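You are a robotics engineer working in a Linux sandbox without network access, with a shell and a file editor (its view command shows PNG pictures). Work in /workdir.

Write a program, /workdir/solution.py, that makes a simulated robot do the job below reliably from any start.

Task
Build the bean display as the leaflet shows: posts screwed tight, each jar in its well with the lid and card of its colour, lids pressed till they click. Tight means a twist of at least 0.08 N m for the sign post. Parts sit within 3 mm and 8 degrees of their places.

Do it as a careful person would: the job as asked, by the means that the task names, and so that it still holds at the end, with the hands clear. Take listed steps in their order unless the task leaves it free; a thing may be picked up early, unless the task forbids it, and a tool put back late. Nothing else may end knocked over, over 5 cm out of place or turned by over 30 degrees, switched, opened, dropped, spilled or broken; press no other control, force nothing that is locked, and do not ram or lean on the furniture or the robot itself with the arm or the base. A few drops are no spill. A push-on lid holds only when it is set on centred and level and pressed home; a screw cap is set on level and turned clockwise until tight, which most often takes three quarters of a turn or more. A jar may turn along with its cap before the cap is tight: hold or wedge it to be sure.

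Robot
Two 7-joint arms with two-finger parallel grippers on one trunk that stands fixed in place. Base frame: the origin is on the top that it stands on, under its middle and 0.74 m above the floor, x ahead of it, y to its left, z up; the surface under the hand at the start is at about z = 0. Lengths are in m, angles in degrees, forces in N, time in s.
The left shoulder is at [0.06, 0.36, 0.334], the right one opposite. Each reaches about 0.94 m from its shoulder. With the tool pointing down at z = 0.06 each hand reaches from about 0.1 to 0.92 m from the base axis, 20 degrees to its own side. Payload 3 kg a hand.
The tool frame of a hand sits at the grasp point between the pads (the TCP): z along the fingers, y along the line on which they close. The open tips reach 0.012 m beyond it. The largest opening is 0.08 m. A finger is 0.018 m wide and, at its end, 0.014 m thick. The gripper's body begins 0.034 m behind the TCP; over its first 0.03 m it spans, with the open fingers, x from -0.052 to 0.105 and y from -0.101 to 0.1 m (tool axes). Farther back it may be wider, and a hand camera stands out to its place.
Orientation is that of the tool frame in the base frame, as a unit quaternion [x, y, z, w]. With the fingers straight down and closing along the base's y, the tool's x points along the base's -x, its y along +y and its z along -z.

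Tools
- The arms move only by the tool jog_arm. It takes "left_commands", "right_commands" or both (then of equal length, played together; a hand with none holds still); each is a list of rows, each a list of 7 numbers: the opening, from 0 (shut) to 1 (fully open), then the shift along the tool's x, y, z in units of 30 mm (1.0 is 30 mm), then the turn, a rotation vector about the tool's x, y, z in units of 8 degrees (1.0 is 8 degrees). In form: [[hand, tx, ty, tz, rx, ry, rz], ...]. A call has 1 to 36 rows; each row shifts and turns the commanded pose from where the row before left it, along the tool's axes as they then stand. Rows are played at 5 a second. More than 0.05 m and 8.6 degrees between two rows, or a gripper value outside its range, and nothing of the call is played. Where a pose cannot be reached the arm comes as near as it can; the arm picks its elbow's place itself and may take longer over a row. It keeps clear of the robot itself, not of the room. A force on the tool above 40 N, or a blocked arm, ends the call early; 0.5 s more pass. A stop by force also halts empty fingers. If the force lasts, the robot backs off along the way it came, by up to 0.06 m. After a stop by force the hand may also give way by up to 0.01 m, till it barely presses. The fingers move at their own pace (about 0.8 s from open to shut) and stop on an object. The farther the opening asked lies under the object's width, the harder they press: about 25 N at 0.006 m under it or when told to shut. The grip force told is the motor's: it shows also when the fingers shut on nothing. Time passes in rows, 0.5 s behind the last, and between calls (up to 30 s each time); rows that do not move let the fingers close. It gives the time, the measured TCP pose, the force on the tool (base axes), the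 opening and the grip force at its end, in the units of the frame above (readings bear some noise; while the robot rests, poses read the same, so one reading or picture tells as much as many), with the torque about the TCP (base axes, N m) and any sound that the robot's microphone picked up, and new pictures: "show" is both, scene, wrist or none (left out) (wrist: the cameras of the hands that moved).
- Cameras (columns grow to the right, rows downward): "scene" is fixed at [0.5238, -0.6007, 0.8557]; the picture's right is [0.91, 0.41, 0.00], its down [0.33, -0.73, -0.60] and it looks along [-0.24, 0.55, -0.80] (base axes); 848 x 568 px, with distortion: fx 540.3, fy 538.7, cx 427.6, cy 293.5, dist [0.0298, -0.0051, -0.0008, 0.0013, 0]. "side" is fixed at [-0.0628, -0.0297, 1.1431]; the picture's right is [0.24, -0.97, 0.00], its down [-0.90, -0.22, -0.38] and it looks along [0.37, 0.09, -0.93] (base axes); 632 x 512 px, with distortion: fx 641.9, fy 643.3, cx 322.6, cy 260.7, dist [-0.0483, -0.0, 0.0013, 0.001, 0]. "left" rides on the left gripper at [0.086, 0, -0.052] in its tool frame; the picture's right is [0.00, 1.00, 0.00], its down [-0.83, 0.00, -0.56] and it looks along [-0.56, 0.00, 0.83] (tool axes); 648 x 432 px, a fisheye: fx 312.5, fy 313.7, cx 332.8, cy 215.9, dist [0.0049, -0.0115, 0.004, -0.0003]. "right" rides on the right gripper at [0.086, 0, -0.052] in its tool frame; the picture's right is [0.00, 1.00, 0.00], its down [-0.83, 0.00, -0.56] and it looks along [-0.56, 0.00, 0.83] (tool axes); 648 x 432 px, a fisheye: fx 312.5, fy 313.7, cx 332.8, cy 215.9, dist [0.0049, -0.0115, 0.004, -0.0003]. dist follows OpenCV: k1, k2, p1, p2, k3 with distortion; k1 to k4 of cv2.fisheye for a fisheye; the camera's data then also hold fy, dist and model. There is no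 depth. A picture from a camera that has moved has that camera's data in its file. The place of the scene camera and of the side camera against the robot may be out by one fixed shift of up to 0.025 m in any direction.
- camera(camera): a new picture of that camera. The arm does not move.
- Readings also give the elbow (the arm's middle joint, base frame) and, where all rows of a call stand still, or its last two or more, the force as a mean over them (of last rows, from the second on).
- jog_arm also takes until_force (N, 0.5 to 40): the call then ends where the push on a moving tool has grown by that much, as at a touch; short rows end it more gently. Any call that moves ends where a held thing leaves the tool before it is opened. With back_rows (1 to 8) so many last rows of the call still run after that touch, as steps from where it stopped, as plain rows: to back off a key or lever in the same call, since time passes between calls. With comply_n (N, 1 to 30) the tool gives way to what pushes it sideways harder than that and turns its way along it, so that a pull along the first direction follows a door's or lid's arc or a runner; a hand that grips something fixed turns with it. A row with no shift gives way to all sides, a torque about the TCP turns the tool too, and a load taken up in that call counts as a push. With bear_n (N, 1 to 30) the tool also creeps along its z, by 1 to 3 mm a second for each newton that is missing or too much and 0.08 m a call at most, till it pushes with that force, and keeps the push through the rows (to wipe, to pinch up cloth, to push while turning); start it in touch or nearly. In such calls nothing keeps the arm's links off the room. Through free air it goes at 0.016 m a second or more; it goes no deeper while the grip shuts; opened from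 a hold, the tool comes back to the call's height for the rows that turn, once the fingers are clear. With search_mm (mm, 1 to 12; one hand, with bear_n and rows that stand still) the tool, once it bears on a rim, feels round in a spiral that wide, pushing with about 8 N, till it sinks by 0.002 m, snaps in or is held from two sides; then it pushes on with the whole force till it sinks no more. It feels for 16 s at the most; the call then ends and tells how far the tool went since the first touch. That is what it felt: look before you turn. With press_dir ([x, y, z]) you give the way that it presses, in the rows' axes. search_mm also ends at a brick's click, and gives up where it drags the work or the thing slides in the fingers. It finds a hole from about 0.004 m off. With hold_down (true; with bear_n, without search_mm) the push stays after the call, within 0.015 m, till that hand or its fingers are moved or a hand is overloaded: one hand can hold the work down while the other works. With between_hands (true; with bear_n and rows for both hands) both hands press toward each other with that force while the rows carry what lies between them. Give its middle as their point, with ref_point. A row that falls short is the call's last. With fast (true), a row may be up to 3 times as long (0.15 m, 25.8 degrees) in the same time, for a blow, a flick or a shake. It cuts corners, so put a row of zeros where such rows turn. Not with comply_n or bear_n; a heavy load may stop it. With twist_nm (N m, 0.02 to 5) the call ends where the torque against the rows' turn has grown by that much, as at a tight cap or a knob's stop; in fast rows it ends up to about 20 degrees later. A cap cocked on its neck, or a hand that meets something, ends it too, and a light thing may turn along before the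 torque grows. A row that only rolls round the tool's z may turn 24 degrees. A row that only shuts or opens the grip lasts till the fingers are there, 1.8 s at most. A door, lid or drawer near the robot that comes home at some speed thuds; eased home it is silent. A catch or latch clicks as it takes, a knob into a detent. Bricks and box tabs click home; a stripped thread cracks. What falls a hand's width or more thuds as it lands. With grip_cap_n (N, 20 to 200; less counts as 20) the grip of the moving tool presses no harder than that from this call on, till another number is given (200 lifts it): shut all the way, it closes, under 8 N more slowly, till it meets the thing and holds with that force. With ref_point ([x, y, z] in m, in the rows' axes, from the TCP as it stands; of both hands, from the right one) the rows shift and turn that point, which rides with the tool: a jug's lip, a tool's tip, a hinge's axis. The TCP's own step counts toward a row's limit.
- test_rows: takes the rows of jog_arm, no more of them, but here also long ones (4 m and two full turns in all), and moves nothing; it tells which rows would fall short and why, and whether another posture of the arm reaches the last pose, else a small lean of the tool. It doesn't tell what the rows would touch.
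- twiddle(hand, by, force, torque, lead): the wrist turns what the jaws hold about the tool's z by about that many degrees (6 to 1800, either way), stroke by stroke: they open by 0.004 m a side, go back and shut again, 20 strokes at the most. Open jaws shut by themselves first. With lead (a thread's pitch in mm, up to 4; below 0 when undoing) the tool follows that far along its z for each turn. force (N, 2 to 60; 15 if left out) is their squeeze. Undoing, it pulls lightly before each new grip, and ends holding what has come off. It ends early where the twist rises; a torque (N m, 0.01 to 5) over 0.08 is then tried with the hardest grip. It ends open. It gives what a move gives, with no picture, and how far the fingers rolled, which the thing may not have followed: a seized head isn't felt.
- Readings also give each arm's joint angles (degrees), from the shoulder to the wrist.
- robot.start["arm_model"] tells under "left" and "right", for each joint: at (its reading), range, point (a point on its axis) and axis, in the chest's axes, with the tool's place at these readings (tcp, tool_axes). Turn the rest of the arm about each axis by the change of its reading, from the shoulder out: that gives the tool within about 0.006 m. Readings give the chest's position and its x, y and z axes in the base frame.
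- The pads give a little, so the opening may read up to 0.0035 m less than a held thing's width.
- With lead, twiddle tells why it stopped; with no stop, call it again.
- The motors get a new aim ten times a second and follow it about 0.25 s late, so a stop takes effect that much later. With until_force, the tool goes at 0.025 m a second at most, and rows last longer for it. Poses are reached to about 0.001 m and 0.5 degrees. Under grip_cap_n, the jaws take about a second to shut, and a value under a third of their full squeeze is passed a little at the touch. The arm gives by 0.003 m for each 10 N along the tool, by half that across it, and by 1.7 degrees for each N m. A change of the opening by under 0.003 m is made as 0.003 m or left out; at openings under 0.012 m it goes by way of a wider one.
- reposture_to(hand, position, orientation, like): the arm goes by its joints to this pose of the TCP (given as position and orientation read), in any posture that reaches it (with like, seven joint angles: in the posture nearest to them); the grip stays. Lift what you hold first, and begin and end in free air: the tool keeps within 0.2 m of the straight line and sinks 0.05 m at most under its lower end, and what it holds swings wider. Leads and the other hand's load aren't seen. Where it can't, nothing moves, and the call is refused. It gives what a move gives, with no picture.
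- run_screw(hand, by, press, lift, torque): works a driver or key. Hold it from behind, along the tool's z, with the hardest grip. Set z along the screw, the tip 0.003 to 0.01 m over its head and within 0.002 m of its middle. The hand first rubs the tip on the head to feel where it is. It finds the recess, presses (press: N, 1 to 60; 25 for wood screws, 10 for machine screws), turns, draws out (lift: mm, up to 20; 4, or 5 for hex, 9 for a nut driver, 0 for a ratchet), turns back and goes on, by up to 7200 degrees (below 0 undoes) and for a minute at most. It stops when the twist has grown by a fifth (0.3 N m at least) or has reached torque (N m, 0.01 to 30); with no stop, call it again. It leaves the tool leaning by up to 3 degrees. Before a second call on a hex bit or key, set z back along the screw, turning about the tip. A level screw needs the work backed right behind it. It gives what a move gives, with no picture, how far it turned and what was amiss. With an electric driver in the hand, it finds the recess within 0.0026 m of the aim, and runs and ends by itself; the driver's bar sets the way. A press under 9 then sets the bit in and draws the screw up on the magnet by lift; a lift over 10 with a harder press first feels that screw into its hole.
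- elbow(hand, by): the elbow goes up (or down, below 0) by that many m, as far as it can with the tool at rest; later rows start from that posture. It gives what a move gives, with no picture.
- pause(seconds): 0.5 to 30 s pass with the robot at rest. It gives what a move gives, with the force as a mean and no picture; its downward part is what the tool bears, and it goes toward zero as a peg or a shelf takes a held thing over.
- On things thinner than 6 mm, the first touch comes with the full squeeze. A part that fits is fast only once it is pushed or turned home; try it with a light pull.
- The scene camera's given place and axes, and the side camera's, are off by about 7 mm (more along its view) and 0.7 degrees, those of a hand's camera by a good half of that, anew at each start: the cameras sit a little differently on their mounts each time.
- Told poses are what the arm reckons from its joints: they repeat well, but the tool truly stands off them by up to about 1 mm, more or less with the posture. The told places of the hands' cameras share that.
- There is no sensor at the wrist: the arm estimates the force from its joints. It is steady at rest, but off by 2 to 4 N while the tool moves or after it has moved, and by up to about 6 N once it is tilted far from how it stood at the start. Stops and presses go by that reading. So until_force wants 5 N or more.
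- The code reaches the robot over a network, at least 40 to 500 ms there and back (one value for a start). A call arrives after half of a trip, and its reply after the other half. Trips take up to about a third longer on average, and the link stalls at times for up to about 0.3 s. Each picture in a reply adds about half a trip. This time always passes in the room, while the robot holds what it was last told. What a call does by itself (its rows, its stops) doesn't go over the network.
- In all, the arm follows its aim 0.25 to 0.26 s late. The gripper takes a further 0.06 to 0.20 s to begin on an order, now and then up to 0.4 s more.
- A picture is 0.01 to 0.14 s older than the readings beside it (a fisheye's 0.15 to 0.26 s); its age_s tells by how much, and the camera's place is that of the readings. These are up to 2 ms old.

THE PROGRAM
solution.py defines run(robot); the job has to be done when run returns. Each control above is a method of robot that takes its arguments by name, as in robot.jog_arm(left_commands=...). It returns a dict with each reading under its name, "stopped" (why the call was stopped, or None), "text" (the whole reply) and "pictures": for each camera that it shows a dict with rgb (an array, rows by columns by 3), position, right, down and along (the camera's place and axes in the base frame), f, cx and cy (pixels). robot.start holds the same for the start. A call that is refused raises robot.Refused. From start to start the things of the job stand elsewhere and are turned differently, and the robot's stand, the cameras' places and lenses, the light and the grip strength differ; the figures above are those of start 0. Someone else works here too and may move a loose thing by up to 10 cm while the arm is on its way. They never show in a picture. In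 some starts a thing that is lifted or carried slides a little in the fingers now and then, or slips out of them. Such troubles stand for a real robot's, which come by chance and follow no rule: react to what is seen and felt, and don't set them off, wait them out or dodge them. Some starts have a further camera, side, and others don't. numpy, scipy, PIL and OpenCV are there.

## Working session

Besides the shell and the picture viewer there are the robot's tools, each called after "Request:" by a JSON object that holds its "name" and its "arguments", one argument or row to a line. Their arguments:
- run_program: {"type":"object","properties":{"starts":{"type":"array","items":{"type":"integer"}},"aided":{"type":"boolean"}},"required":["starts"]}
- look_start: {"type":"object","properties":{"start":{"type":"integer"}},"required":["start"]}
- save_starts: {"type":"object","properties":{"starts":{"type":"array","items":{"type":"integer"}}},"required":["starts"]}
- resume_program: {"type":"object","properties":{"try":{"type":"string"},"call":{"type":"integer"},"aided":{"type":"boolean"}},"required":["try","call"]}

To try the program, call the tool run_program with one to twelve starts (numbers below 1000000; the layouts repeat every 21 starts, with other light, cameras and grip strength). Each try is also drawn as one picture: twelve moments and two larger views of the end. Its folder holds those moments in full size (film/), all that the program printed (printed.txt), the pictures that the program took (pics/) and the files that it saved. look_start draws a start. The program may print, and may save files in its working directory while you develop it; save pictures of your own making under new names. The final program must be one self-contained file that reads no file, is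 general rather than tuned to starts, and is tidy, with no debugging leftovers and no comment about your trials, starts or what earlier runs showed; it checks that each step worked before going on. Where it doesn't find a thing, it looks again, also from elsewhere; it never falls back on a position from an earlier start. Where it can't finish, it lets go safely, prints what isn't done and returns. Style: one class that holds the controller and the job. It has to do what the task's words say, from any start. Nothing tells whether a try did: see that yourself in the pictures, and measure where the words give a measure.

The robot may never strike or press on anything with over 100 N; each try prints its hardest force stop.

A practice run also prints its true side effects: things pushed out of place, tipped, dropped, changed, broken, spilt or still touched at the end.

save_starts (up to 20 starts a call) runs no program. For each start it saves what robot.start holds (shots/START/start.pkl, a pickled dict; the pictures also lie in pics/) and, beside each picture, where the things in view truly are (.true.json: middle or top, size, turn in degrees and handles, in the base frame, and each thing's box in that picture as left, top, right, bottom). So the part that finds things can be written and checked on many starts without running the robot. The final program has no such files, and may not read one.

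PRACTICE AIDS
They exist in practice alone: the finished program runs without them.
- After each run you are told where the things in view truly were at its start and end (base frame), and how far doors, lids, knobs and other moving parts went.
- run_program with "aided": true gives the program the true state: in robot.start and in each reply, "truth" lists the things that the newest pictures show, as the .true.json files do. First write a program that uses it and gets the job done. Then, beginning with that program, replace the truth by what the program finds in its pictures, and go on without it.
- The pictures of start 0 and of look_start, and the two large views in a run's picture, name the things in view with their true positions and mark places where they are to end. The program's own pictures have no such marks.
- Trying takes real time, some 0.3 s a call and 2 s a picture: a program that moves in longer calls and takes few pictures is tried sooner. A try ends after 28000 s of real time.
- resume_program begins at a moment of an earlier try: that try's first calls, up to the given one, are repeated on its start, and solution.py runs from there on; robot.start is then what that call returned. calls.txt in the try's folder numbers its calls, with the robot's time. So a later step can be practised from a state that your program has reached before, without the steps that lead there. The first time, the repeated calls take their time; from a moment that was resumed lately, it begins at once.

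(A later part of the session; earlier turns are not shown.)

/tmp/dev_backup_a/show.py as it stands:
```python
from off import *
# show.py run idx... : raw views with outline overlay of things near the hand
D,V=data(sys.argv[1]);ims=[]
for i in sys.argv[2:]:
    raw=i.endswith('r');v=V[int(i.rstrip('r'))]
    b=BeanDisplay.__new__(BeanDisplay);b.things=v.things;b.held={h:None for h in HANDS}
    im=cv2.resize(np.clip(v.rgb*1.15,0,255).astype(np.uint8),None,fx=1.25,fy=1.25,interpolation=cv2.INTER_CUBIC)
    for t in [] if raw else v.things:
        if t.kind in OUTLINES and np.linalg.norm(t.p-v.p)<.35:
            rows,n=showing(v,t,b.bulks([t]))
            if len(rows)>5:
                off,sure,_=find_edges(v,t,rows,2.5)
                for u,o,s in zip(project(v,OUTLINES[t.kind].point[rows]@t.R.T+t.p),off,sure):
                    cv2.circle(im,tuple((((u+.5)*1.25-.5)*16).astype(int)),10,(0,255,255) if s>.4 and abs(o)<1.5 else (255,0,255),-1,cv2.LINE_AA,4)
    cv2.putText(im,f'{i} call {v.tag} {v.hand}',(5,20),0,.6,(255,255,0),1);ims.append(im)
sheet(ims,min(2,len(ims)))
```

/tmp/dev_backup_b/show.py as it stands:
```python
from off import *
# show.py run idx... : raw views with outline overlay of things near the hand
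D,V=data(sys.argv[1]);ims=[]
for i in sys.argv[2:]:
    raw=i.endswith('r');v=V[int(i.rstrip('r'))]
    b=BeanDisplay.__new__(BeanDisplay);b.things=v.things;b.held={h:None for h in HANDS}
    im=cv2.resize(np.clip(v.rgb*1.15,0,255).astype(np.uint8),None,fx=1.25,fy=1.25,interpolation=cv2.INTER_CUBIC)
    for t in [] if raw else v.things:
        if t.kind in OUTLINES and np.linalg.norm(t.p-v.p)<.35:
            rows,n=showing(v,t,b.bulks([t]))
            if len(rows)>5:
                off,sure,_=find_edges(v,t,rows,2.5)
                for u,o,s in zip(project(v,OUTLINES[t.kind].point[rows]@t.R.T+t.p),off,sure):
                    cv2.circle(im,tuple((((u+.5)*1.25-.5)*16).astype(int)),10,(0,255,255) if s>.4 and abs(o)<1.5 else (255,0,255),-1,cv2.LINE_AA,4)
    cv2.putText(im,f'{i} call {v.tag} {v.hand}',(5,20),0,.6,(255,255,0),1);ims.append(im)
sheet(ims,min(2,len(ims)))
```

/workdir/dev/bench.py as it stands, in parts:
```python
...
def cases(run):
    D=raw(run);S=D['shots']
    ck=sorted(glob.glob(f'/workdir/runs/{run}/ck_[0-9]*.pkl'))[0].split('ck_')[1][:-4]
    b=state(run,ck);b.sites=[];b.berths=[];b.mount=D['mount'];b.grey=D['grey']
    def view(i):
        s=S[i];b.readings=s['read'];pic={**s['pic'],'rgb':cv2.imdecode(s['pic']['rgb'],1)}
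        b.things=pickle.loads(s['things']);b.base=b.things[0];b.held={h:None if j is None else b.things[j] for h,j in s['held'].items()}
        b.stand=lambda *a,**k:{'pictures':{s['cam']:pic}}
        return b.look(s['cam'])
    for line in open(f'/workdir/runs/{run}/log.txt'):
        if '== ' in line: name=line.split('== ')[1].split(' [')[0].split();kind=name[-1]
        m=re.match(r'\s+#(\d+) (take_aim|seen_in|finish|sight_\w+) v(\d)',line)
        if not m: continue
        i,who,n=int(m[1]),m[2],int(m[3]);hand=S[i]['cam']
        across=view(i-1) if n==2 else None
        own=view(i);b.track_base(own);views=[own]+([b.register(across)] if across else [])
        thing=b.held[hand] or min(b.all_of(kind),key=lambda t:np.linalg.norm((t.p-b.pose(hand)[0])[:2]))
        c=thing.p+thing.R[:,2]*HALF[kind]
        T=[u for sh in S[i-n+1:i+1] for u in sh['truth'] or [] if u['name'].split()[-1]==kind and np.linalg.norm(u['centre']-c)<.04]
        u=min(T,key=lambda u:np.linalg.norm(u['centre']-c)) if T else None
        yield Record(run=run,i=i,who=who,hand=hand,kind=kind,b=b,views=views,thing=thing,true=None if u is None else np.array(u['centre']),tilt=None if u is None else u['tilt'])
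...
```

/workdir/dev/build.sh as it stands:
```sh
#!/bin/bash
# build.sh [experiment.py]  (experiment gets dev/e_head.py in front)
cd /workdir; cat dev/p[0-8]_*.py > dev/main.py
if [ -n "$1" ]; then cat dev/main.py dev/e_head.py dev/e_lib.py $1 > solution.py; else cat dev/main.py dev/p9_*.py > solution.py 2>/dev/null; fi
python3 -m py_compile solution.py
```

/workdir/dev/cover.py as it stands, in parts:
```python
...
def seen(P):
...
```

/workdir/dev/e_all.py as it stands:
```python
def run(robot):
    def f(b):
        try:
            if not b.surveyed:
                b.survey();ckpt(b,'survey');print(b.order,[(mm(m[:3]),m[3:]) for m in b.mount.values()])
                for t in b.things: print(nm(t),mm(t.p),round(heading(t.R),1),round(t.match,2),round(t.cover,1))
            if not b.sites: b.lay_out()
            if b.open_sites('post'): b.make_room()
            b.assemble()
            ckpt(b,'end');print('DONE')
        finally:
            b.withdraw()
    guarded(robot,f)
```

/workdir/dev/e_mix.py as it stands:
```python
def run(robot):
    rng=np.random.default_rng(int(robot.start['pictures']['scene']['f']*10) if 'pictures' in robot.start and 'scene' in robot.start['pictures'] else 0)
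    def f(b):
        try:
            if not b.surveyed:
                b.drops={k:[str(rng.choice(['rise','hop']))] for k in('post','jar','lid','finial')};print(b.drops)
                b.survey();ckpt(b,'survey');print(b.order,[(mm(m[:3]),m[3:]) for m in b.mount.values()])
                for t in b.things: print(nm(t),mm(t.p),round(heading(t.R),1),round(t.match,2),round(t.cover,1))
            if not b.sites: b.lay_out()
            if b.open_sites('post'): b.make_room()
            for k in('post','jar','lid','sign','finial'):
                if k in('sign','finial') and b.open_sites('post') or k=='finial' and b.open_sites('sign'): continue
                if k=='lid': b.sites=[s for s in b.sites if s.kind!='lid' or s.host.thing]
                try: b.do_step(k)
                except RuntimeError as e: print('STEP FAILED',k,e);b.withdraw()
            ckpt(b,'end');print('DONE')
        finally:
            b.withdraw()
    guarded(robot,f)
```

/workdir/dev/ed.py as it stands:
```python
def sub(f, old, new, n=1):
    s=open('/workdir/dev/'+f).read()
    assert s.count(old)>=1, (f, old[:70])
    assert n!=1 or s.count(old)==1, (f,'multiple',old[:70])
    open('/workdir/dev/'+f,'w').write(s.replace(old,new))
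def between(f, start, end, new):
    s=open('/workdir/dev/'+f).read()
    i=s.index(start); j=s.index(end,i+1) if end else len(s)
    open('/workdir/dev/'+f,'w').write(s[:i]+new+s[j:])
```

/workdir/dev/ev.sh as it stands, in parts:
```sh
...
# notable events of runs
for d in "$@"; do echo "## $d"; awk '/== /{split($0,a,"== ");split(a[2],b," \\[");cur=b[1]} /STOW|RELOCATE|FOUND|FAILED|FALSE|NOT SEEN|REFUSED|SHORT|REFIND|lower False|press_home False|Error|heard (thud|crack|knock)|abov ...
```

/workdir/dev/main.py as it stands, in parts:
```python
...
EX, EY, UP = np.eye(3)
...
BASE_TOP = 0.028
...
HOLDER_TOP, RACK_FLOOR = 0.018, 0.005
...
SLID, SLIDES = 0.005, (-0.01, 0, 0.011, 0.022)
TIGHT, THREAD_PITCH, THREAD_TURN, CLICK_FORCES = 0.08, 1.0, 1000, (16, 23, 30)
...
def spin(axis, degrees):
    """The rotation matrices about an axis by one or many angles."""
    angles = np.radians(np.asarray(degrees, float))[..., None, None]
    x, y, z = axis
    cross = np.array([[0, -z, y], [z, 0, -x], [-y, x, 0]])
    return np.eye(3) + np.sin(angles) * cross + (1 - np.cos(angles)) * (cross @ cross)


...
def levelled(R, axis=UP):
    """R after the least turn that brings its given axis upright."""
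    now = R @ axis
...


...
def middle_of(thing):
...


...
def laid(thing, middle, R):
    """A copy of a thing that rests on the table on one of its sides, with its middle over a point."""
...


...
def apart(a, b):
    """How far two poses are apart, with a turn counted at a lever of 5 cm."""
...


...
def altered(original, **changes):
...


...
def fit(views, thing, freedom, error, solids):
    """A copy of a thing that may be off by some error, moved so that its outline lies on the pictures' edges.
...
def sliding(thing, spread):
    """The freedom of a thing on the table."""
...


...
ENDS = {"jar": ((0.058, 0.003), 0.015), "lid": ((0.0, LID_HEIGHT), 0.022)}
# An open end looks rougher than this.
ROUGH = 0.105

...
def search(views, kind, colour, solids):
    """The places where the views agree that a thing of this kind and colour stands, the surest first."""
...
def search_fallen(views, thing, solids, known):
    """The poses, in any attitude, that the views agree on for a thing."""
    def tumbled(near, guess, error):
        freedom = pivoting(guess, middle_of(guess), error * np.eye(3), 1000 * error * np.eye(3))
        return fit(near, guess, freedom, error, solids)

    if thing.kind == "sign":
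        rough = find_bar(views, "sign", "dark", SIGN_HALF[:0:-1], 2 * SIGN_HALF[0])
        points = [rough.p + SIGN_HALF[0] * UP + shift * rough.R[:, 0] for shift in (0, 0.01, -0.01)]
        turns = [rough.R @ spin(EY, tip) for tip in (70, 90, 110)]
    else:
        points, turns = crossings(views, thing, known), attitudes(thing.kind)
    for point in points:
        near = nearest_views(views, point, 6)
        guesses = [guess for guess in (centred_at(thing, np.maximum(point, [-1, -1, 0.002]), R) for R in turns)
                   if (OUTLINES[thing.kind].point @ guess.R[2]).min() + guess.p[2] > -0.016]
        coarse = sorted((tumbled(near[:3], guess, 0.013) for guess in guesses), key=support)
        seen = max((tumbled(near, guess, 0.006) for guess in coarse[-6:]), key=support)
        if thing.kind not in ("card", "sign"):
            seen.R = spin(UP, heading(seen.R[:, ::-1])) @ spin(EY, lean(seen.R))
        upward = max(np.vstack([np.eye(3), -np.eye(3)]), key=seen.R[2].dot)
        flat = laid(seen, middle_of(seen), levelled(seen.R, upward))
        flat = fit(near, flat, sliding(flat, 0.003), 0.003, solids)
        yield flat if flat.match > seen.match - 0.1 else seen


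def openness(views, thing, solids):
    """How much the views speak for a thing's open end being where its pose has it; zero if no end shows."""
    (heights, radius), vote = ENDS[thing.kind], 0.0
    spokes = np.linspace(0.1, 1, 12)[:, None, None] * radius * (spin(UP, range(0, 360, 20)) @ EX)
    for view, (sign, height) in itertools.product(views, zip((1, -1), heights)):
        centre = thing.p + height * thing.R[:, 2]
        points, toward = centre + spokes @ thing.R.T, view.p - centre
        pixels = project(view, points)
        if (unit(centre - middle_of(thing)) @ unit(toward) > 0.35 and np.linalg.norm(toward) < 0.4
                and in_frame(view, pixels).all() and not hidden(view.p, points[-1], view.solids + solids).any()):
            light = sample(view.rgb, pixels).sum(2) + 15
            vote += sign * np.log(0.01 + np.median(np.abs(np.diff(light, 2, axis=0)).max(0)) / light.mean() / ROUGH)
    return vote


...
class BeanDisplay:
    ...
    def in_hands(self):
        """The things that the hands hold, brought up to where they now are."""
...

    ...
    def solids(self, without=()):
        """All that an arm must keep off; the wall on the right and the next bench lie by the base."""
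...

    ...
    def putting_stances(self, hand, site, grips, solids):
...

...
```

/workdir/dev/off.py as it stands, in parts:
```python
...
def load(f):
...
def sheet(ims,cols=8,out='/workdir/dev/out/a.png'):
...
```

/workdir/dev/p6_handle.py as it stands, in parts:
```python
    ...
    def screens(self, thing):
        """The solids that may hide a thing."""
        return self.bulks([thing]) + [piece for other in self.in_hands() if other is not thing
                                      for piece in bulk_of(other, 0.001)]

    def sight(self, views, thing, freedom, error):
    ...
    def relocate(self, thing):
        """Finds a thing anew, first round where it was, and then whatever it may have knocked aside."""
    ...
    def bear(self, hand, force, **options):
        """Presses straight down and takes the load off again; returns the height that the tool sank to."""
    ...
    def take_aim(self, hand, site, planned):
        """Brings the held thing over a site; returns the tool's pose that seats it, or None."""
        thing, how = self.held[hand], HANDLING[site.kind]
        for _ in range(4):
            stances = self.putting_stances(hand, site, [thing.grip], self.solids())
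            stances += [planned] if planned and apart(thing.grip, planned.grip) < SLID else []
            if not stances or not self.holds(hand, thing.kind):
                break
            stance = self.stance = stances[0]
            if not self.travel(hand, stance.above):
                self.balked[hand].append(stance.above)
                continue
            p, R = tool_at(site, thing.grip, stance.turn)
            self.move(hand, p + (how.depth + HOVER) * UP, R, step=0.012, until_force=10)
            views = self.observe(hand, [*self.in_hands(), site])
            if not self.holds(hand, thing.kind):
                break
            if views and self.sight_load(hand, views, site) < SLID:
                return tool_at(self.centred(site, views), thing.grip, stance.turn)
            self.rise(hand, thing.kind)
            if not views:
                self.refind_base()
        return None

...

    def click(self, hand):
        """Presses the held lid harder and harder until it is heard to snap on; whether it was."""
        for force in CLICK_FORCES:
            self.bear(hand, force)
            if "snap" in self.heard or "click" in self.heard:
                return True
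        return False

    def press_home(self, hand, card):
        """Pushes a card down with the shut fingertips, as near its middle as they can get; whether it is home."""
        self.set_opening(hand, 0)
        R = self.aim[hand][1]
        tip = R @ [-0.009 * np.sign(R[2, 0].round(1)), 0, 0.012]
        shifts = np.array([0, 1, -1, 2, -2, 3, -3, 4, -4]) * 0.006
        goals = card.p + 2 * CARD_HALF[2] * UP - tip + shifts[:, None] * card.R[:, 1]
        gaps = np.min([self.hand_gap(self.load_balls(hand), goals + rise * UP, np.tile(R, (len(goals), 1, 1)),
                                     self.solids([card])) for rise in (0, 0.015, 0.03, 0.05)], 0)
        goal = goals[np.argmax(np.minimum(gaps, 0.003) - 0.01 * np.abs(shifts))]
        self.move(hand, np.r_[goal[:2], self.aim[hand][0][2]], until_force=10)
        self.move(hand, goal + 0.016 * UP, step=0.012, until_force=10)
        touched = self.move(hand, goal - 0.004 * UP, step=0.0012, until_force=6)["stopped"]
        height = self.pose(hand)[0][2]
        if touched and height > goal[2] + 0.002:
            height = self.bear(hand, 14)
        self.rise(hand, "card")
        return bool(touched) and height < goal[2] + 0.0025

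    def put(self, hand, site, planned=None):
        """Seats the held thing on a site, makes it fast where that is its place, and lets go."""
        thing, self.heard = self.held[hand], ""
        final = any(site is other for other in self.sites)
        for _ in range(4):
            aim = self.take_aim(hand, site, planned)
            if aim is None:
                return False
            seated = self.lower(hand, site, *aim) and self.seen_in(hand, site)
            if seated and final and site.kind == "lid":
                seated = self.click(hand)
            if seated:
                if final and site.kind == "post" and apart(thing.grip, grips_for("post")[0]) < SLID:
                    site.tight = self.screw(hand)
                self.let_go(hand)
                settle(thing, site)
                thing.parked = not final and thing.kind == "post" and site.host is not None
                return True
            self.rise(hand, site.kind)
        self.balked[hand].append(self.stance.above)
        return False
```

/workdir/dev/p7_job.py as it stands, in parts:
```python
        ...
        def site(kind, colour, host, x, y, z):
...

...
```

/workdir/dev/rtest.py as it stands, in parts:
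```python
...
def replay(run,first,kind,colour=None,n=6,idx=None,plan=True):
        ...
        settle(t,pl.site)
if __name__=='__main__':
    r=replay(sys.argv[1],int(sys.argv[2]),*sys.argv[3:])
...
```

```bash
cd /workdir/dev && cat > t.py <<'E'
from off import *
O=pickle.load(open('out/lidsa.pkl','rb'))+pickle.load(open('out/lidsb.pkl','rb'))
up=np.array([o[3]==180 for o in O])
def feats(o):
    L=o[6].sum(2)+15;m=L.mean()
    d2=np.abs(np.diff(L,2,axis=0)).max(0)/m
    rng=(L[5:].max(0)-L[5:].min(0))/m
    return np.median(d2),np.percentile(d2,80),np.median(rng),np.percentile(rng,75),1-L[-2:].mean()/L[:5].mean(),np.median(1-L[-4:].min(0)/L[:6].mean(0)),np.mean(1-L[-4:].min(0)/L[:6].mean(0))
F=np.array([feats(o) for o in O])
np.set_printoptions(precision=3)
print('closed pct 50,95,99,100');print(np.percentile(F[~up],[50,95,99,100],axis=0))
for o,f in zip(O,F):
    if o[3]==180: print(o[:3],round(o[4],2),round(o[5],2),f)
k=6;idx=np.argsort(-F[:,k]*~up)[:10]
for i in idx: print(O[i][:3],round(O[i][4],2),round(O[i][5],2),F[i])
sheet([o[7] for o in O if o[3]==180]+[O[i][7] for i in idx],10)
E
python3 t.py
```

```text
closed pct 50,95,99,100
[[0.031 0.042 0.032 0.041 0.001 0.011 0.013]
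 [0.075 0.1   0.068 0.09  0.026 0.036 0.04 ]
 [0.118 0.168 0.096 0.125 0.046 0.062 0.058]
 [0.15  0.411 0.125 0.266 0.092 0.113 0.101]]
('033_start69', 75, 'red') 0.33 0.86 [0.208 0.305 0.362 0.635 0.34  0.297 0.404]
('033_start69', 78, 'red') 0.16 1.0 [0.085 0.095 0.487 0.559 0.407 0.47  0.45 ]
('033_start69', 79, 'red') 0.21 0.48 [ 0.139  0.33   0.387  1.127 -0.22   0.073  0.108]
('033_start71', 64, 'blue') 0.26 0.86 [0.108 0.318 0.429 0.607 0.351 0.416 0.42 ]
('033_start71', 65, 'blue') 0.34 0.84 [0.125 0.267 0.252 0.544 0.291 0.278 0.359]
('033_start71', 66, 'blue') 0.14 0.79 [0.152 0.219 0.384 0.515 0.37  0.583 0.456]
('029_start18', 46, 'green') 0.32 0.68 [0.152 0.45  0.386 0.664 0.241 0.412 0.366]
('029_start18', 54, 'green') 0.26 0.74 [0.188 0.526 0.365 0.683 0.297 0.377 0.398]
('029_start18', 55, 'green') 0.2 0.83 [0.13  0.35  0.49  0.68  0.396 0.462 0.433]
('029_start18', 56, 'green') 0.3 0.75 [0.217 0.501 0.48  0.646 0.293 0.486 0.419]
('032_start60', 62, 'yellow') 0.13 0.69 [0.033 0.041 0.045 0.11  0.092 0.061 0.101]
('033_start69', 74, 'red') 0.16 1.0 [0.042 0.048 0.091 0.12  0.082 0.113 0.093]
('033_start72', 49, 'green') 0.34 0.36 [0.051 0.068 0.076 0.087 0.07  0.076 0.082]
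('033_start73', 71, 'blue') 0.17 0.99 [0.03  0.036 0.037 0.11  0.072 0.056 0.08 ]
('032_start58', 78, 'green') 0.15 0.91 [0.056 0.061 0.046 0.086 0.058 0.037 0.068]
('033_start69', 63, 'green') 0.2 0.73 [0.024 0.029 0.037 0.064 0.061 0.051 0.066]
('032_start58', 56, 'green') 0.27 0.59 [0.025 0.037 0.046 0.067 0.054 0.057 0.061]
('033_start72', 80, 'red') 0.16 0.99 [0.093 0.11  0.08  0.093 0.031 0.067 0.057]
('033_start70', 99, 'green') 0.15 0.8 [0.033 0.047 0.045 0.053 0.043 0.039 0.053]
('032_start55', 87, 'green') 0.14 0.81 [0.108 0.151 0.078 0.087 0.028 0.066 0.052]
```

View /workdir/dev/out/a.png

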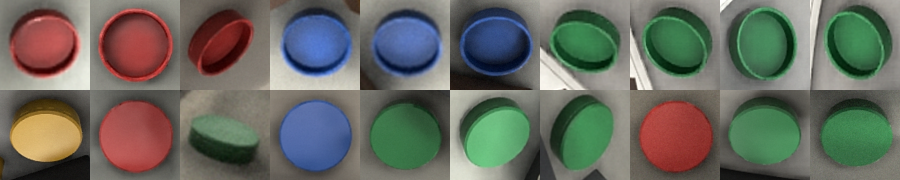

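```bash
cd /workdir/dev && cat ed.py && python3 - <<'E'
from ed import *
sub('p2_vision.py','''    spokes = np.linspace(0.1, 1, 12)[:, None, None] * radius * (spin(UP, range(0, 360, 20)) @ EX)''','''    spokes = np.linspace(0.5, 1, 7)[:, None, None] * radius * (spin(UP, range(0, 360, 20)) @ EX)''')
sub('p2_vision.py','''np.median(np.abs(np.diff(light, 2, axis=0)).max(0)) / light.mean() / ROUGH)''','''np.median(np.ptp(light, axis=0)) / light.mean() / UNEVEN)''')
sub('p2_vision.py','''# An open end looks rougher than this.
ROUGH = 0.105''','''# From the middle outward, an open end's brightness varies by more than this share.
UNEVEN = 0.18''')
sub('p2_vision.py','''        upward = max(np.vstack([np.eye(3), -np.eye(3)]), key=seen.R[2].dot)
        flat = laid(seen, middle_of(seen), levelled(seen.R, upward))
        flat = fit(near, flat, sliding(flat, 0.003), 0.003, solids)
        yield flat if flat.match > seen.match - 0.1 else seen''','''        upward = max(np.vstack([np.eye(3), -np.eye(3)]), key=seen.R[2].dot)
        flat = laid(seen, middle_of(seen), levelled(seen.R, upward))
        flat = max((fit(near, altered(flat, p=flat.p + floor * UP), sliding(flat, 0.005), 0.005, solids)
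                    for floor in (0, HOLDER_TOP, BASE_TOP)), key=support)
        yield flat if flat.match > seen.match - 0.1 else seen''')
E
cd ..; dev/build.sh dev/e_mix.py; cd dev; cat > t.py <<'E'
from rtest import *
import main
old=main.openness
def op(views,thing,solids):
    print('   votes',[round(old([v],thing,solids),2) for v in views]);return old(views,thing,solids)
main.openness=op
import re
def cases(run):
    L=open(f'/workdir/runs/{run}/log.txt').read().split('\n');out=[]
    for i,l in enumerate(L):
        if l.startswith('   RELOCATE') and 'STOW' in L[i-1]:
            w=l.split()[1:];out.append((run,int(re.search(r'#(\d+)',L[i+1] if '#' in L[i+1] else L[i+2]).group(1))-1,w[-1],w[0] if len(w)>1 else None))
    return out
if __name__=='__main__':
  for run in sys.argv[2:]:
    for c in cases(run):
        if c[2] in sys.argv[1].split(','): replay(*c)
E
cp t.py rcases.py; (OMP_NUM_THREADS=1 python3 t.py jar,lid 033_start67 033_start69 033_start70 033_start71 > out/1.txt 2>&1 & OMP_NUM_THREADS=1 python3 t.py jar,lid 033_start72 033_start73 033_start74 032_start56 > out/2.txt 2>&1; wait); cat out/1.txt out/2.txt | cut -c1-140
```

```text
def sub(f, old, new, n=1):
    s=open('/workdir/dev/'+f).read()
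    assert s.count(old)>=1, (f, old[:70])
    assert n!=1 or s.count(old)==1, (f,'multiple',old[:70])
    open('/workdir/dev/'+f,'w').write(s.replace(old,new))
def between(f, start, end, new):
    s=open('/workdir/dev/'+f).read()
    i=s.index(start); j=s.index(end,i+1) if end else len(s)
    open('/workdir/dev/'+f,'w').write(s[:i]+new+s[j:])
   votes [np.float32(0.47), np.float32(0.78)]
033_start67 2 True 0s jar c[ 64. 190.  31.] lean 0 axis [0. 0. 1.] TRUE d[-0.3  1.1  0. ] tilt 0
  review 0s []
033_start67 2 False 0s 
033_start67 3 False 0s 
033_start67 4 False 0s 
033_start67 5 False 0s 
033_start67 6 False 0s 
   votes [np.float32(0.47), np.float32(-0.01)]
033_start69 2 True 0s jar c[211. 184.  31.] lean 0 axis [0. 0. 1.] TRUE d[-0.1  0.1  0. ] tilt 0
  review 0s []
   votes [0.0, 0.0]
033_start69 2 False 0s 
   votes [0.0, 0.0, np.float32(-1.04)]
033_start69 3 True 0s lid c[ 186. -529.    8.] lean 180 axis [ 0.  0. -1.] TRUE d[-0.5 -0.2  0.5] tilt 180
  review 0s []
   votes [np.float32(0.86), np.float32(1.0)]
033_start70 2 True 0s jar c[281. 103.  31.] lean 0 axis [0. 0. 1.] TRUE d[-0.2  0.2  0. ] tilt 0
  review 0s []
   votes [0.0, 0.0]
033_start70 2 False 0s 
   votes [0.0, 0.0, 0.0]
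033_start70 3 False 0s 
   votes [0.0, 0.0, 0.0, 0.0]
033_start70 4 False 0s 
   votes [0.0, 0.0, 0.0, 0.0, np.float32(2.03)]
033_start70 5 True 0s lid c[ 169. -508.    8.] lean 0 axis [0. 0. 1.] TRUE d[-1.1 -0.6  0.5] tilt 0
  review 0s []
033_start71 2 False 0s 
   votes [np.float32(0.09), np.float32(0.37), np.float32(0.31)]
033_start71 3 True 4s jar c[235.  81.  59.] lean 0 axis [-0. -0.  1.] TRUE d[-0.2 -0.1 -0. ] tilt 0
  review 0s []
   votes [np.float32(-0.77), np.float32(-0.53)]
033_start71 2 True 0s lid c[ 241. -250.    8.] lean 180 axis [ 0.  0. -1.] TRUE d[-1.   0.4  0.5] tilt 180
  review 0s []
033_start72 2 False 0s 
   votes [0.0, 0.0, 0.0]
033_start72 3 False 3s 
   votes [0.0, 0.0, 0.0, 0.0]
033_start72 4 False 5s 
   votes [0.0, 0.0, 0.0, 0.0, 0.0]
033_start72 5 False 4s 
   votes [0.0, 0.0, 0.0, 0.0, 0.0, np.float32(0.84)]
033_start72 6 True 5s jar c[176. 203.  25.] lean 90 axis [ 0.14 -0.99 -0.  ] TRUE d[ 0.6 -1.2  0.6] tilt 90
  review 1s []
033_start72 2 False 0s 
033_start72 3 False 0s 
033_start72 4 False 0s 
   votes [0.0, 0.0, 0.0, 0.0, 0.0]
033_start72 5 False 0s 
   votes [0.0, 0.0, 0.0, 0.0, 0.0, 0.0]
033_start72 6 False 0s 
   votes [np.float32(0.84), np.float32(0.83)]
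033_start73 2 True 0s jar c[252. 182.  31.] lean 0 axis [0. 0. 1.] TRUE d[-1.4  0.1  0. ] tilt 0
  review 0s []
033_start73 2 False 0s 
033_start73 3 False 0s 
033_start73 4 False 0s 
   votes [0.0, 0.0, 0.0, 0.0, 0.0]
033_start73 5 False 0s 
   votes [0.0, 0.0, 0.0, 0.0, 0.0, np.float32(2.07)]
033_start73 6 True 0s lid c[ 199. -425.    8.] lean 0 axis [0. 0. 1.] TRUE d[ 0.1 -0.8  0.5] tilt 0
  review 0s []
033_start74 2 False 0s 
   votes [np.float32(1.08), 0.0, np.float32(1.6)]
033_start74 3 True 2s jar c[330. 459.  25.] lean 90 axis [0.28 0.96 0.  ] TRUE d[-1.9  1.8 -0.4] tilt 90
  review 0s []
   votes [np.float32(2.05), np.float32(1.98)]
033_start74 2 True 0s lid c[408. -21.   8.] lean 0 axis [0. 0. 1.] TRUE d[-0.8  0.2  0.5] tilt 0
  review 0s []
032_start56 2 False 0s 
032_start56 3 False 3s 
032_start56 4 False 5s 
032_start56 5 False 6s 
   votes [0.0, 0.0, np.float32(0.04), np.float32(0.11), 0.0, np.float32(0.17)]
032_start56 6 True 0s jar c[187.  97.  31.] lean 0 axis [0. 0. 1.] TRUE d[-1.   0.9  0. ] tilt 0
  review 0s []
032_start56 2 False 0s 
   votes [0.0, 0.0, 0.0]
032_start56 3 False 3s 
   votes [0.0, 0.0, 0.0, np.float32(1.46)]
032_start56 4 True 3s jar c[334.  66.  25.] lean 90 axis [ 0.71 -0.71  0.  ] TRUE d[ 0.2 -0.8  0.6] tilt 90
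   votes [0.0, 0.0, 0.0, 0.0]
   votes [0.0, 0.0, 0.0, 0.0]
  review 3s ['sign c[401. -94.   9.] lean 90 axis [ 1.    0.04 -0.  ] TRUE d[-1.2  0.9 -0. ] tilt 90']
```

```bash
cd /workdir/dev && sed -i 's/^UNEVEN = 0.18/UNEVEN = 0.14/' p2_vision.py; grep -A14 "RELOCATE blue lid" ../runs/033_start73/log.txt | cut -c1-100;  grep -A8 "RELOCATE red lid" ../runs/033_start72/log.txt | cut -c1-100
```

```text
   RELOCATE blue lid
      #73 confirms blue lid m0.00 c1.00 d[0. 0. 0.] r[0. 0. 0.]
      #73 confirms blue lid m0.00 c1.00 d[0. 0. 0.] r[0. 0. 0.]
      #73 confirms blue lid m0.00 c1.43 d[0. 0. 0.] r[0. 0. 0.]
      #73 confirms blue lid m0.01 c2.00 d[0. 0. 0.] r[0. 0. 0.]
      #73 confirms blue lid m0.00 c1.77 d[0. 0. 0.] r[0. 0. 0.]
      #75 confirms blue lid m0.00 c1.00 d[0. 0. 0.] r[0. 0. 0.]
      #75 confirms blue lid m0.00 c3.00 d[0. 0. 0.] r[0. 0. 0.]
      #75 confirms blue lid m0.00 c2.50 d[0. 0. 0.] r[0. 0. 0.]
      #75 confirms blue lid m0.00 c2.30 d[0. 0. 0.] r[0. 0. 0.]
      #75 confirms blue lid m0.00 c1.77 d[0. 0. 0.] r[0. 0. 0.]
      #76 confirms blue lid m0.00 c1.30 d[0. 0. 0.] r[0. 0. 0.]
      #76 confirms blue lid m0.00 c3.00 d[0. 0. 0.] r[0. 0. 0.]
      #76 confirms blue lid m0.00 c2.50 d[0. 0. 0.] r[0. 0. 0.]
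      #76 confirms blue lid m0.00 c3.30 d[0. 0. 0.] r[0. 0. 0.]
   RELOCATE red lid
      #82 confirms red lid m0.00 c1.00 d[0. 0. 0.] r[0. 0. 0.]
      #82 confirms red lid m0.03 c1.00 d[ 0.3 -0.1  0. ] r[0. 0. 0.]
      #82 confirms red lid m0.00 c1.41 d[-0.2  0.3  0. ] r[0. 0. 0.]
      #82 confirms red lid m0.08 c2.00 d[ 3.1 -0.6  0. ] r[0. 0. 0.]
      #82 confirms red lid m0.01 c1.38 d[-0.5 -0.5  0. ] r[0. 0. 0.]
      #84 confirms red lid m0.00 c1.00 d[0. 0. 0.] r[0. 0. 0.]
      #84 confirms red lid m0.04 c3.00 d[ 0.6 -0.4  0. ] r[0. 0. 0.]
      #84 confirms red lid m0.00 c2.41 d[-0.   0.6  0. ] r[0. 0. 0.]
```

```bash
cd /workdir/dev && python3 show.py 033_start73 72r 73r 74r 75r 76r 77r && python3 -c "
import cv2;i=cv2.imread('out/a.png');cv2.imwrite('out/a.png',cv2.resize(i,None,fx=.7,fy=.7,interpolation=cv2.INTER_AREA))"
```

```text
(no output)
```

View /workdir/dev/out/a.png

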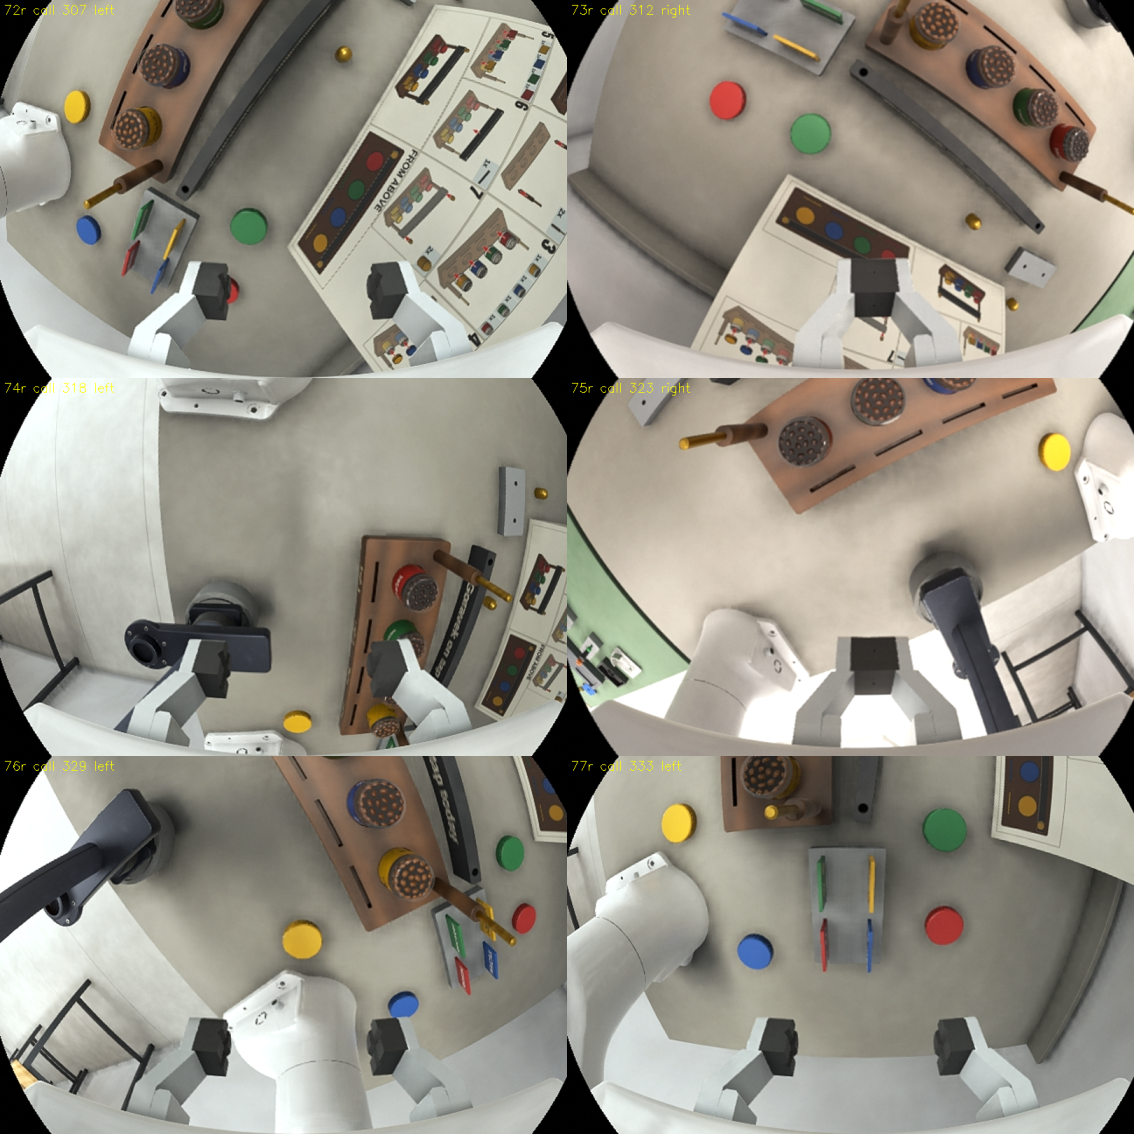

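```bash
cd /workdir && sed -n 171,200p runs/033_start71/log.txt | cut -c1-190; grep -B12 -A6 "above 40\|4[0-9]\.[0-9]\]$" runs/032_start62/log.txt | grep -B8 -A5 -i "force on" | cut -c1-170 | head -30
```

```text
   [315] lower False off [-1.7 -2.1  9.9] F [0.5 1.7 2.2] w 0.0515
      #70 take_aim v2 m0.85 c1.46 d[-0.3  0.6  0.5] r0.7 lean0.9 TRUE[ 0.6 -1.4 -0.5] t180
   [322] jog_arm left stopped in row 6 (left hand): FORCE [257.7 -64.1  89.2] [0.5 1.4 2.3]
       {'clock': 910.5, 'the left tool went since the first touch': [0.0028, 0.0006, -0.0006], 'head pan, tilt': [-7.1, 68.5]}
   [325] bear 8 {'search_mm': 3} sank -0.6 went [ 2.8  0.1 -0.5] F [-1.1  0.3  2.1]
   [325] lower False off [ 3.  -0.3  9.9] F [-1.1  0.3  2.1] w 0.0512
      #72 take_aim v2 m0.86 c1.36 d[-0.1 -0.5  0.5] r0.7 lean0.8 TRUE[ 0.4 -1.  -0.3] t180
   [336] jog_arm left stopped in row 5 (left hand): FORCE [259.2 -64.1  88.8] [-0.6  1.7  1.3]
       {'clock': 950.4, 'the left tool went since the first touch': [0.0031, -0.0003, -0.001], 'head pan, tilt': [-7.1, 68.5]}
   [339] bear 8 {'search_mm': 3} sank -1.2 went [ 3.3 -0.9 -1.2] F [-0.6  1.7  2.6]
   [339] lower False off [ 3.4 -1.7  9.2] F [-0.6  1.7  2.6] w 0.051
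      #74 take_aim v2 m0.88 c1.34 d[-0.   0.2  0.9] r0.7 lean0.9 TRUE[ 0.6 -0.8 -0.8] t180
   [346] jog_arm left stopped in row 4 (left hand): FORCE [259.4 -64.4  87.7] [-0.3  2.1  2.3]
       {'clock': 981.3, 'the left tool went since the first touch': [-0.0006, -0.0028, -0.0003], 'head pan, tilt': [-7.1, 68.5]}
   [349] bear 8 {'search_mm': 3} sank -0.4 went [-1.1 -2.3 -0.3] F [0.3 2.1 1.6]
   [349] lower False off [-0.8 -2.7 10. ] F [0.3 2.1 1.6] w 0.051
   STOW
STEP FAILED lid a lid could be neither seated nor put down
   [351] jog_arm left stopped in row 8 (left hand): FORCE [258.9 -67.1  87.3] [-1.9  0.6  1.7]
-- ckpt 357 == sign [354.8   3.3   0. ] -> [297.4 -20.6 123.2] right pitch -15 grip [ 0.   0.  49.5] cost 4.9 t=1002 cpu=208
      #75 confirms sign m0.64 c0.66 d[-0.8  0.9  0. ] r[0.   0.   0.08]
      #77 take_aim v2 m0.72 c1.58 d[-0.2 -0.5  0.7] r0.1 lean0.1 TRUE[-0.3 -1.3 -1.1] t0
   [376] jog_arm right stopped in row 34 (right hand): FORCE [298.  -19.8 173. ] [-0.7 -0.9 -1.2]
   [376] lower True off [-0.2 -0.2  0.7] F [-0.7 -0.9 -1.2] w 0.0174
      #79 seen_in v2 m0.68 c1.36 d[-0.2 -0.3  0.2] r0.1 lean0.1 TRUE[ 0.6 -0.4 -0.7] t0
      #81 track_base base m0.69 c0.43 d[ 0.3 -0.   0. ] r[ 0.    0.   -0.03]
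      #81 finish v2 m0.77 c1.50 d[-0.4 -0.7  0.6] r1.2 lean1.1 TRUE[ 0.6 -0.5 -0.3] t0
-- ckpt 382 == finial [429.2 126.6   0. ] -> [299.2 145.2 168.2] right pitch 0 grip [ 0.   0.  15.5] cost 2.9 t=1054 cpu=217
      #82 confirms finial m0.96 c1.00 d[-0.5 -1.4  0. ] r[0. 0. 0.]
   TEST DROP finial hop [428.4 124.4 202.3]
```

```bash
cd /workdir && grep -n "stopped" runs/032_start62/log.txt | grep -v "FORCE" | cut -c1-200; grep -n -i "stop" runs/032_start62/calls.txt | grep -v "as much as" | cut -c1-220 | head; head -5 runs/032_start62/calls.txt | cut -c1-200; cat runs/032_start62/printed.txt | tail -3; grep -n "bear " runs/032_start62/log.txt | cut -c1-150;  grep -h "bear [123][0-9]" runs/033_start*/log.txt | awk '{print $3}' | sort | uniq -c
```

```text
102:   [299] jog_arm right stopped in row 6 (right hand): the force on the tool passed its limit at 48 N (the readings are from after the stop) [259.3 -93.7  74.4] [-1.3 -2.4  4.1]
139:   [417] jog_arm left stopped in row 12 (left hand): it sank and bears again, or is held from two sides [208.8  43.6  62.6] [-0.6  0.6  0.5]
189:   [576] jog_arm right stopped in row 12 (right hand): it sank and bears again, or is held from two sides [ 302.1 -134.8  185.5] [-4.6 -1.   0.5]
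1 1.0 s jog_arm
2 2.1 s jog_arm
3 4.4 s reposture_to
4 5.9 s reposture_to
5 7.5 s reposture_to
142 pics; 587 calls; cpu 234 clock 1454.5 MB 228
91:   [271] bear 16 {} sank -1.5 went [ 0.  -0.3 -1.4] F [-0.7  0.  -0.7]
103:   [301] bear 16 {} sank -6.8 went [ 1.   0.4 -5.8] F [-0.6 -0.8 -1.6]
114:   [330] bear 16 {} sank -1.4 went [ 0.6  0.2 -1.4] F [0.5 1.1 3.6]
123:   [360] bear 16 {} sank -1.0 went [ 0.3 -0.7 -1.1] F [-0.3 -0.1 -0.2]
141:   [419] bear 8 {'search_mm': 3} sank -11.3 went [ -0.5  -6.4 -11.3] F [-1.   1.  -0.7]
191:   [578] bear 8 {'search_mm': 3} sank -9.5 went [ 3.4 -1.3 -9.6] F [-4.5 -0.9  0.2]
     24 16
      7 23
```

```bash
cd /workdir && sed -n 84,106p runs/032_start62/log.txt | cut -c1-170; sed -n 134,146p runs/032_start62/log.txt | cut -c1-170; sed -n 184,196p runs/032_start62/log.txt | cut -c1-170; grep -h -B6 -A1 "bear 23" runs/033_start7[34]/log.txt | cut -c1-150 | head -30
```

```text
      #61 confirms red lid m0.72 c1.00 d[ 1.5 -0.2  0. ] r[0. 0. 0.]
      #63 track_base base m0.93 c0.18 d[1.1 1.  0. ] r[0.   0.   0.06]
      #63 take_aim v2 m0.51 c1.45 d[-0.4  0.2  0.9] r0.1 lean0.1 TRUE[ 0.7 -0.4 -0.5] t0
   [266] jog_arm left stopped in row 10 (left hand): FORCE [260.6 154.6  84.6] [-1.3  0.3  0.4]
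   [266] lower True off [0.2 0.3 2. ] F [-1.3  0.3  0.4] w 0.0509
      #65 seen_in v2 m0.58 c1.30 d[ 0.1  0.  -0.5] r0.1 lean0.1 TRUE[-0.2 -0.8 -0.5] t0
   [269] heard snap
   [271] bear 16 {} sank -1.5 went [ 0.  -0.3 -1.4] F [-0.7  0.  -0.7]
      #67 finish v2 m0.90 c2.00 d[ 0.4 -1.1 -0.2] r1.8 lean1.8 TRUE[ 0.9 -0.2  0.2] t0
-- ckpt 275 == yellow lid [ 396.4 -234.2    0. ] -> [258.  -96.7  66.5] right pitch 0 grip [ 0.   0.  14.5] cost 3.1 t=769 cpu=122
      #68 confirms yellow lid m0.99 c1.00 d[0.8 0.1 0. ] r[0. 0. 0.]
      #70 track_base base m0.65 c0.22 d[-0.6  1.7  0. ] r[ 0.    0.   -0.01]
      #70 take_aim v2 m0.81 c1.27 d[-0.2  0.7  0.4] r0.2 lean0.4 TRUE[ 1.4 -1.8 -0.5] t0
   [296] jog_arm right stopped in row 10 (right hand): FORCE [258.1 -94.2  81.2] [ 0.1 -0.5 -1.2]
   [296] heard snap
   [296] lower True off [-0.3  0.9  1.3] F [ 0.1 -0.5 -1.2] w 0.0515
      #72 track_base base m0.62 c0.21 d[ 0.7 -0.5  0. ] r[0.   0.   0.03]
      #72 seen_in v2 m0.78 c0.96 d[ 0.1  0.2 -0.1] r0.4 lean0.5 TRUE[-0.1 -1.5 -0.2] t1
   [299] jog_arm right stopped in row 6 (right hand): the force on the tool passed its limit at 48 N (the readings are from after the stop) [259.3 -93.7  74.4] [-1.3 -2.4
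   [301] bear 16 {} sank -6.8 went [ 1.   0.4 -5.8] F [-0.6 -0.8 -1.6]
      #74 track_base base m0.84 c0.53 d[-0.9  0.5  0. ] r[0.   0.   0.02]
      #74 finish v2 m0.93 c1.93 d[0.8 0.5 0.1] r0.7 lean0.7 TRUE[ 1.8 -1.6 -0.1] t0
-- ckpt 305 == green lid [432.7  89.6   0. ] -> [258.3  73.1  66.5] right pitch 0 grip [ 0.   0.  14.5] cost 2.4 t=833 cpu=129
-- ckpt 393 == green card [ 257.8 -264.1    5. ] -> [208.3  71.4  14.5] left pitch 0 grip [ 0. 22. 49.] cost 5.4 t=1016 cpu=157
      #96 confirms green card m0.89 c1.00 d[ 0.6 -0.   0. ] r[ 0.    0.   -0.11]
      #98 track_base base m0.88 c0.16 d[1.2 0.7 0. ] r[0.   0.   0.12]
      #98 take_aim v2 m0.86 c1.61 d[ 0.7 -0.6  0.4] r0.1 lean0.1 TRUE[-0.4  1.1 -0.8] t0
   [416] jog_arm left stopped in row 7 (left hand): FORCE [209.3  50.   73.9] [-1.6 -0.4  1. ]
   [417] jog_arm left stopped in row 12 (left hand): it sank and bears again, or is held from two sides [208.8  43.6  62.6] [-0.6  0.6  0.5]
       {'clock': 1071.7, 'the left tool went since the first touch': [-0.0008, -0.0061, -0.011], 'stops so far': '1, the hardest at 48 N'}
   [419] bear 8 {'search_mm': 3} sank -11.3 went [ -0.5  -6.4 -11.3] F [-1.   1.  -0.7]
   [420] lower True off [ 0.  -6.6  6.6] F [-1.3 -1.4 -0.8] w 0.003
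      #100 seen_in v2 m0.75 c1.48 d[-0.1  3.1  5.6] r10.5 lean16.3 TRUE[-0.7  0.1 -1.1] t16
   NOT SEEN IN [ 0.2 -0.6 14.6]
      #102 take_aim v2 m0.83 c1.66 d[-0.2 -0.1 -0.5] r0.1 lean0.3 TRUE[-0.9  0.3 -0.2] t0
   [435] lower True off [0.1 0.4 7.5] F [-0.9 -0.7  0. ] w 0.003
-- ckpt 554 == finial [427.2 -76.7   0. ] -> [ 297.1 -135.7  168.5] right pitch 15 grip [-0.  -0.  16.4] cost 3.9 t=1391 cpu=232
      #135 confirms finial m0.80 c1.00 d[0.8 0.7 0. ] r[0. 0. 0.]
      #137 track_base base m0.65 c0.27 d[0.4 1.4 0. ] r[0.   0.   0.07]
      #137 take_aim v2 m0.93 c1.03 d[-0.5 -0.1  0.4] r0.2 lean0.3 TRUE[ 0.9 -1.7 -0.9] t0
   [575] jog_arm right stopped in row 7 (right hand): FORCE [ 298.7 -133.6  195. ] [-2.1 -3.1 -2.5]
   [576] jog_arm right stopped in row 12 (right hand): it sank and bears again, or is held from two sides [ 302.1 -134.8  185.5] [-4.6 -1.   0.5]
       {'clock': 1437.0, 'the right tool went since the first touch': [0.0034, -0.0012, 0.0003], 'stops so far': '1, the hardest at 48 N'}
   [578] bear 8 {'search_mm': 3} sank -9.5 went [ 3.4 -1.3 -9.6] F [-4.5 -0.9  0.2]
   [578] lower True off [ 3.9 -1.6  0.5] F [-4.5 -0.9  0.2] w 0.0192
      #139 seen_in v2 m0.93 c0.88 d[ 0.3  0.5 -0.1] r0.3 lean0.8 TRUE[ 1.1 -1.2  0.1] t1
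      #141 finish v2 m0.84 c2.00 d[0.6 0.  0.5] r0.2 lean0.2 TRUE[ 0.6 -1.6 -1.1] t0
-- ckpt end DONE
      #88 take_aim v2 m0.77 c1.48 d[ 0.9 -0.3  1. ] r0.3 lean0.2 TRUE[-0.3 -0.6 -0.6] t0
   [391] jog_arm left stopped in row 11 (left hand): FORCE [ 258.4 -194.1   84.9] [0.  0.2 3. ]
   [391] lower True off [ 0.4 -0.4  1.9] F [0.  0.2 3. ] w 0.0515
      #90 seen_in v2 m0.71 c1.48 d[ 0.2 -0.2  0. ] r0.3 lean0.5 TRUE[-0.6 -0.3 -0.6] t0
   [396] bear 16 {} sank -0.4 went [ 0.1  0.  -0.1] F [-2.  -0.8  4.3]
   [397] heard snap
   [399] bear 23 {} sank -1.5 went [-0.7  0.7 -1.3] F [-2.   0.2  4.2]
      #92 finish v2 m0.97 c2.00 d[-0.1  0.3 -0. ] r1.2 lean1.2 TRUE[-1.  -0.1  0.4] t0
--
      #107 take_aim v2 m0.87 c1.46 d[ 1.2 -0.1  0.1] r0.4 lean0.5 TRUE[-1.7  0.2 -0.4] t0
   [494] jog_arm right stopped in row 11 (right hand): FORCE [262.1 171.7  81.1] [0.  1.2 0.3]
   [494] lower True off [0.3 0.2 1.6] F [0.  1.2 0.3] w 0.0515
      #109 seen_in v2 m0.83 c0.98 d[-0.   0.4 -0. ] r0.5 lean0.7 TRUE[-1.2 -0.1 -0. ] t0
   [499] bear 16 {} sank -0.5 went [ 0.2 -0.3 -0.1] F [0.2 1.1 3. ]
   [500] heard snap
   [502] bear 23 {} sank -1.5 went [-0.1 -0.5 -1.2] F [-0.2  1.2  2.3]
      #111 finish v2 m0.96 c2.00 d[ 0.1 -0.1  0.2] r1.1 lean1.1 TRUE[-1.1 -0.   0.4] t0
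--
      #121 take_aim v2 m0.84 c1.29 d[-0.4 -0.5 -0.1] r0.6 lean0.8 TRUE[-0.4  1.1  0.5] t0
   [556] jog_arm right stopped in row 11 (right hand): FORCE [265.1 255.1  81.4] [-0.1  1.   0.5]
   [556] lower True off [0.1 0.5 1.3] F [-0.1  1.   0.5] w 0.051
      #123 seen_in v2 m0.94 c0.84 d[-0.1 -0.5  0. ] r0.0 lean0.4 TRUE[-0.4  0.6  0.1] t0
   [561] bear 16 {} sank -0.8 went [-0.3  1.  -0.3] F [-1.4  1.9  4.2]
   [562] heard snap
   [564] bear 23 {} sank -1.5 went [ 0.1  0.7 -1.3] F [-1.5  1.4  5.1]
      #125 finish v2 m0.94 c1.93 d[ 0.2  0.8 -0.2] r1.1 lean1.0 TRUE[-0.5  0.5  0.8] t0
```

```bash
cd /workdir/dev && python3 - <<'E'
from ed import *
sub('p7_job.py','''            self.in_hands()
            self.held[hand] = None
        self.relocate(thing)''','''            self.in_hands()
            self.held[hand], thing.p = None, thing.p * [1, 1, 0]
        self.relocate(thing)''')
sub('p6_handle.py','''            stances = self.putting_stances(hand, site, [thing.grip], self.solids())
            stances += [planned] if planned and apart(thing.grip, planned.grip) < SLID else []
''','''            stances = self.putting_stances(hand, site, [thing.grip], self.solids())
            stances += [planned] if planned and apart(thing.grip, planned.grip) < SLID else []
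            stances = stances or self.putting_stances(hand, altered(site, p=site.p + how.short * UP), [thing.grip],
                                                      self.solids())
''')
between('p6_handle.py','    def click(self, hand):','    def press_home','''    def snapped(self):
        return "snap" in self.heard or "click" in self.heard

    def click(self, hand):
        """Presses the held lid harder and harder until it is heard to snap on; whether it was."""
        for force in CLICK_FORCES:
            self.bear(hand, force)
            if self.snapped():
                return True
        return False

''')
sub('p6_handle.py','''            if seated and final and site.kind == "lid":
                seated = self.click(hand)''','''            if final and site.kind == "lid":
                seated = self.snapped() or seated and self.click(hand)''')
E
cd ..; dev/build.sh dev/e_all.py
```

```text
(no output)
```

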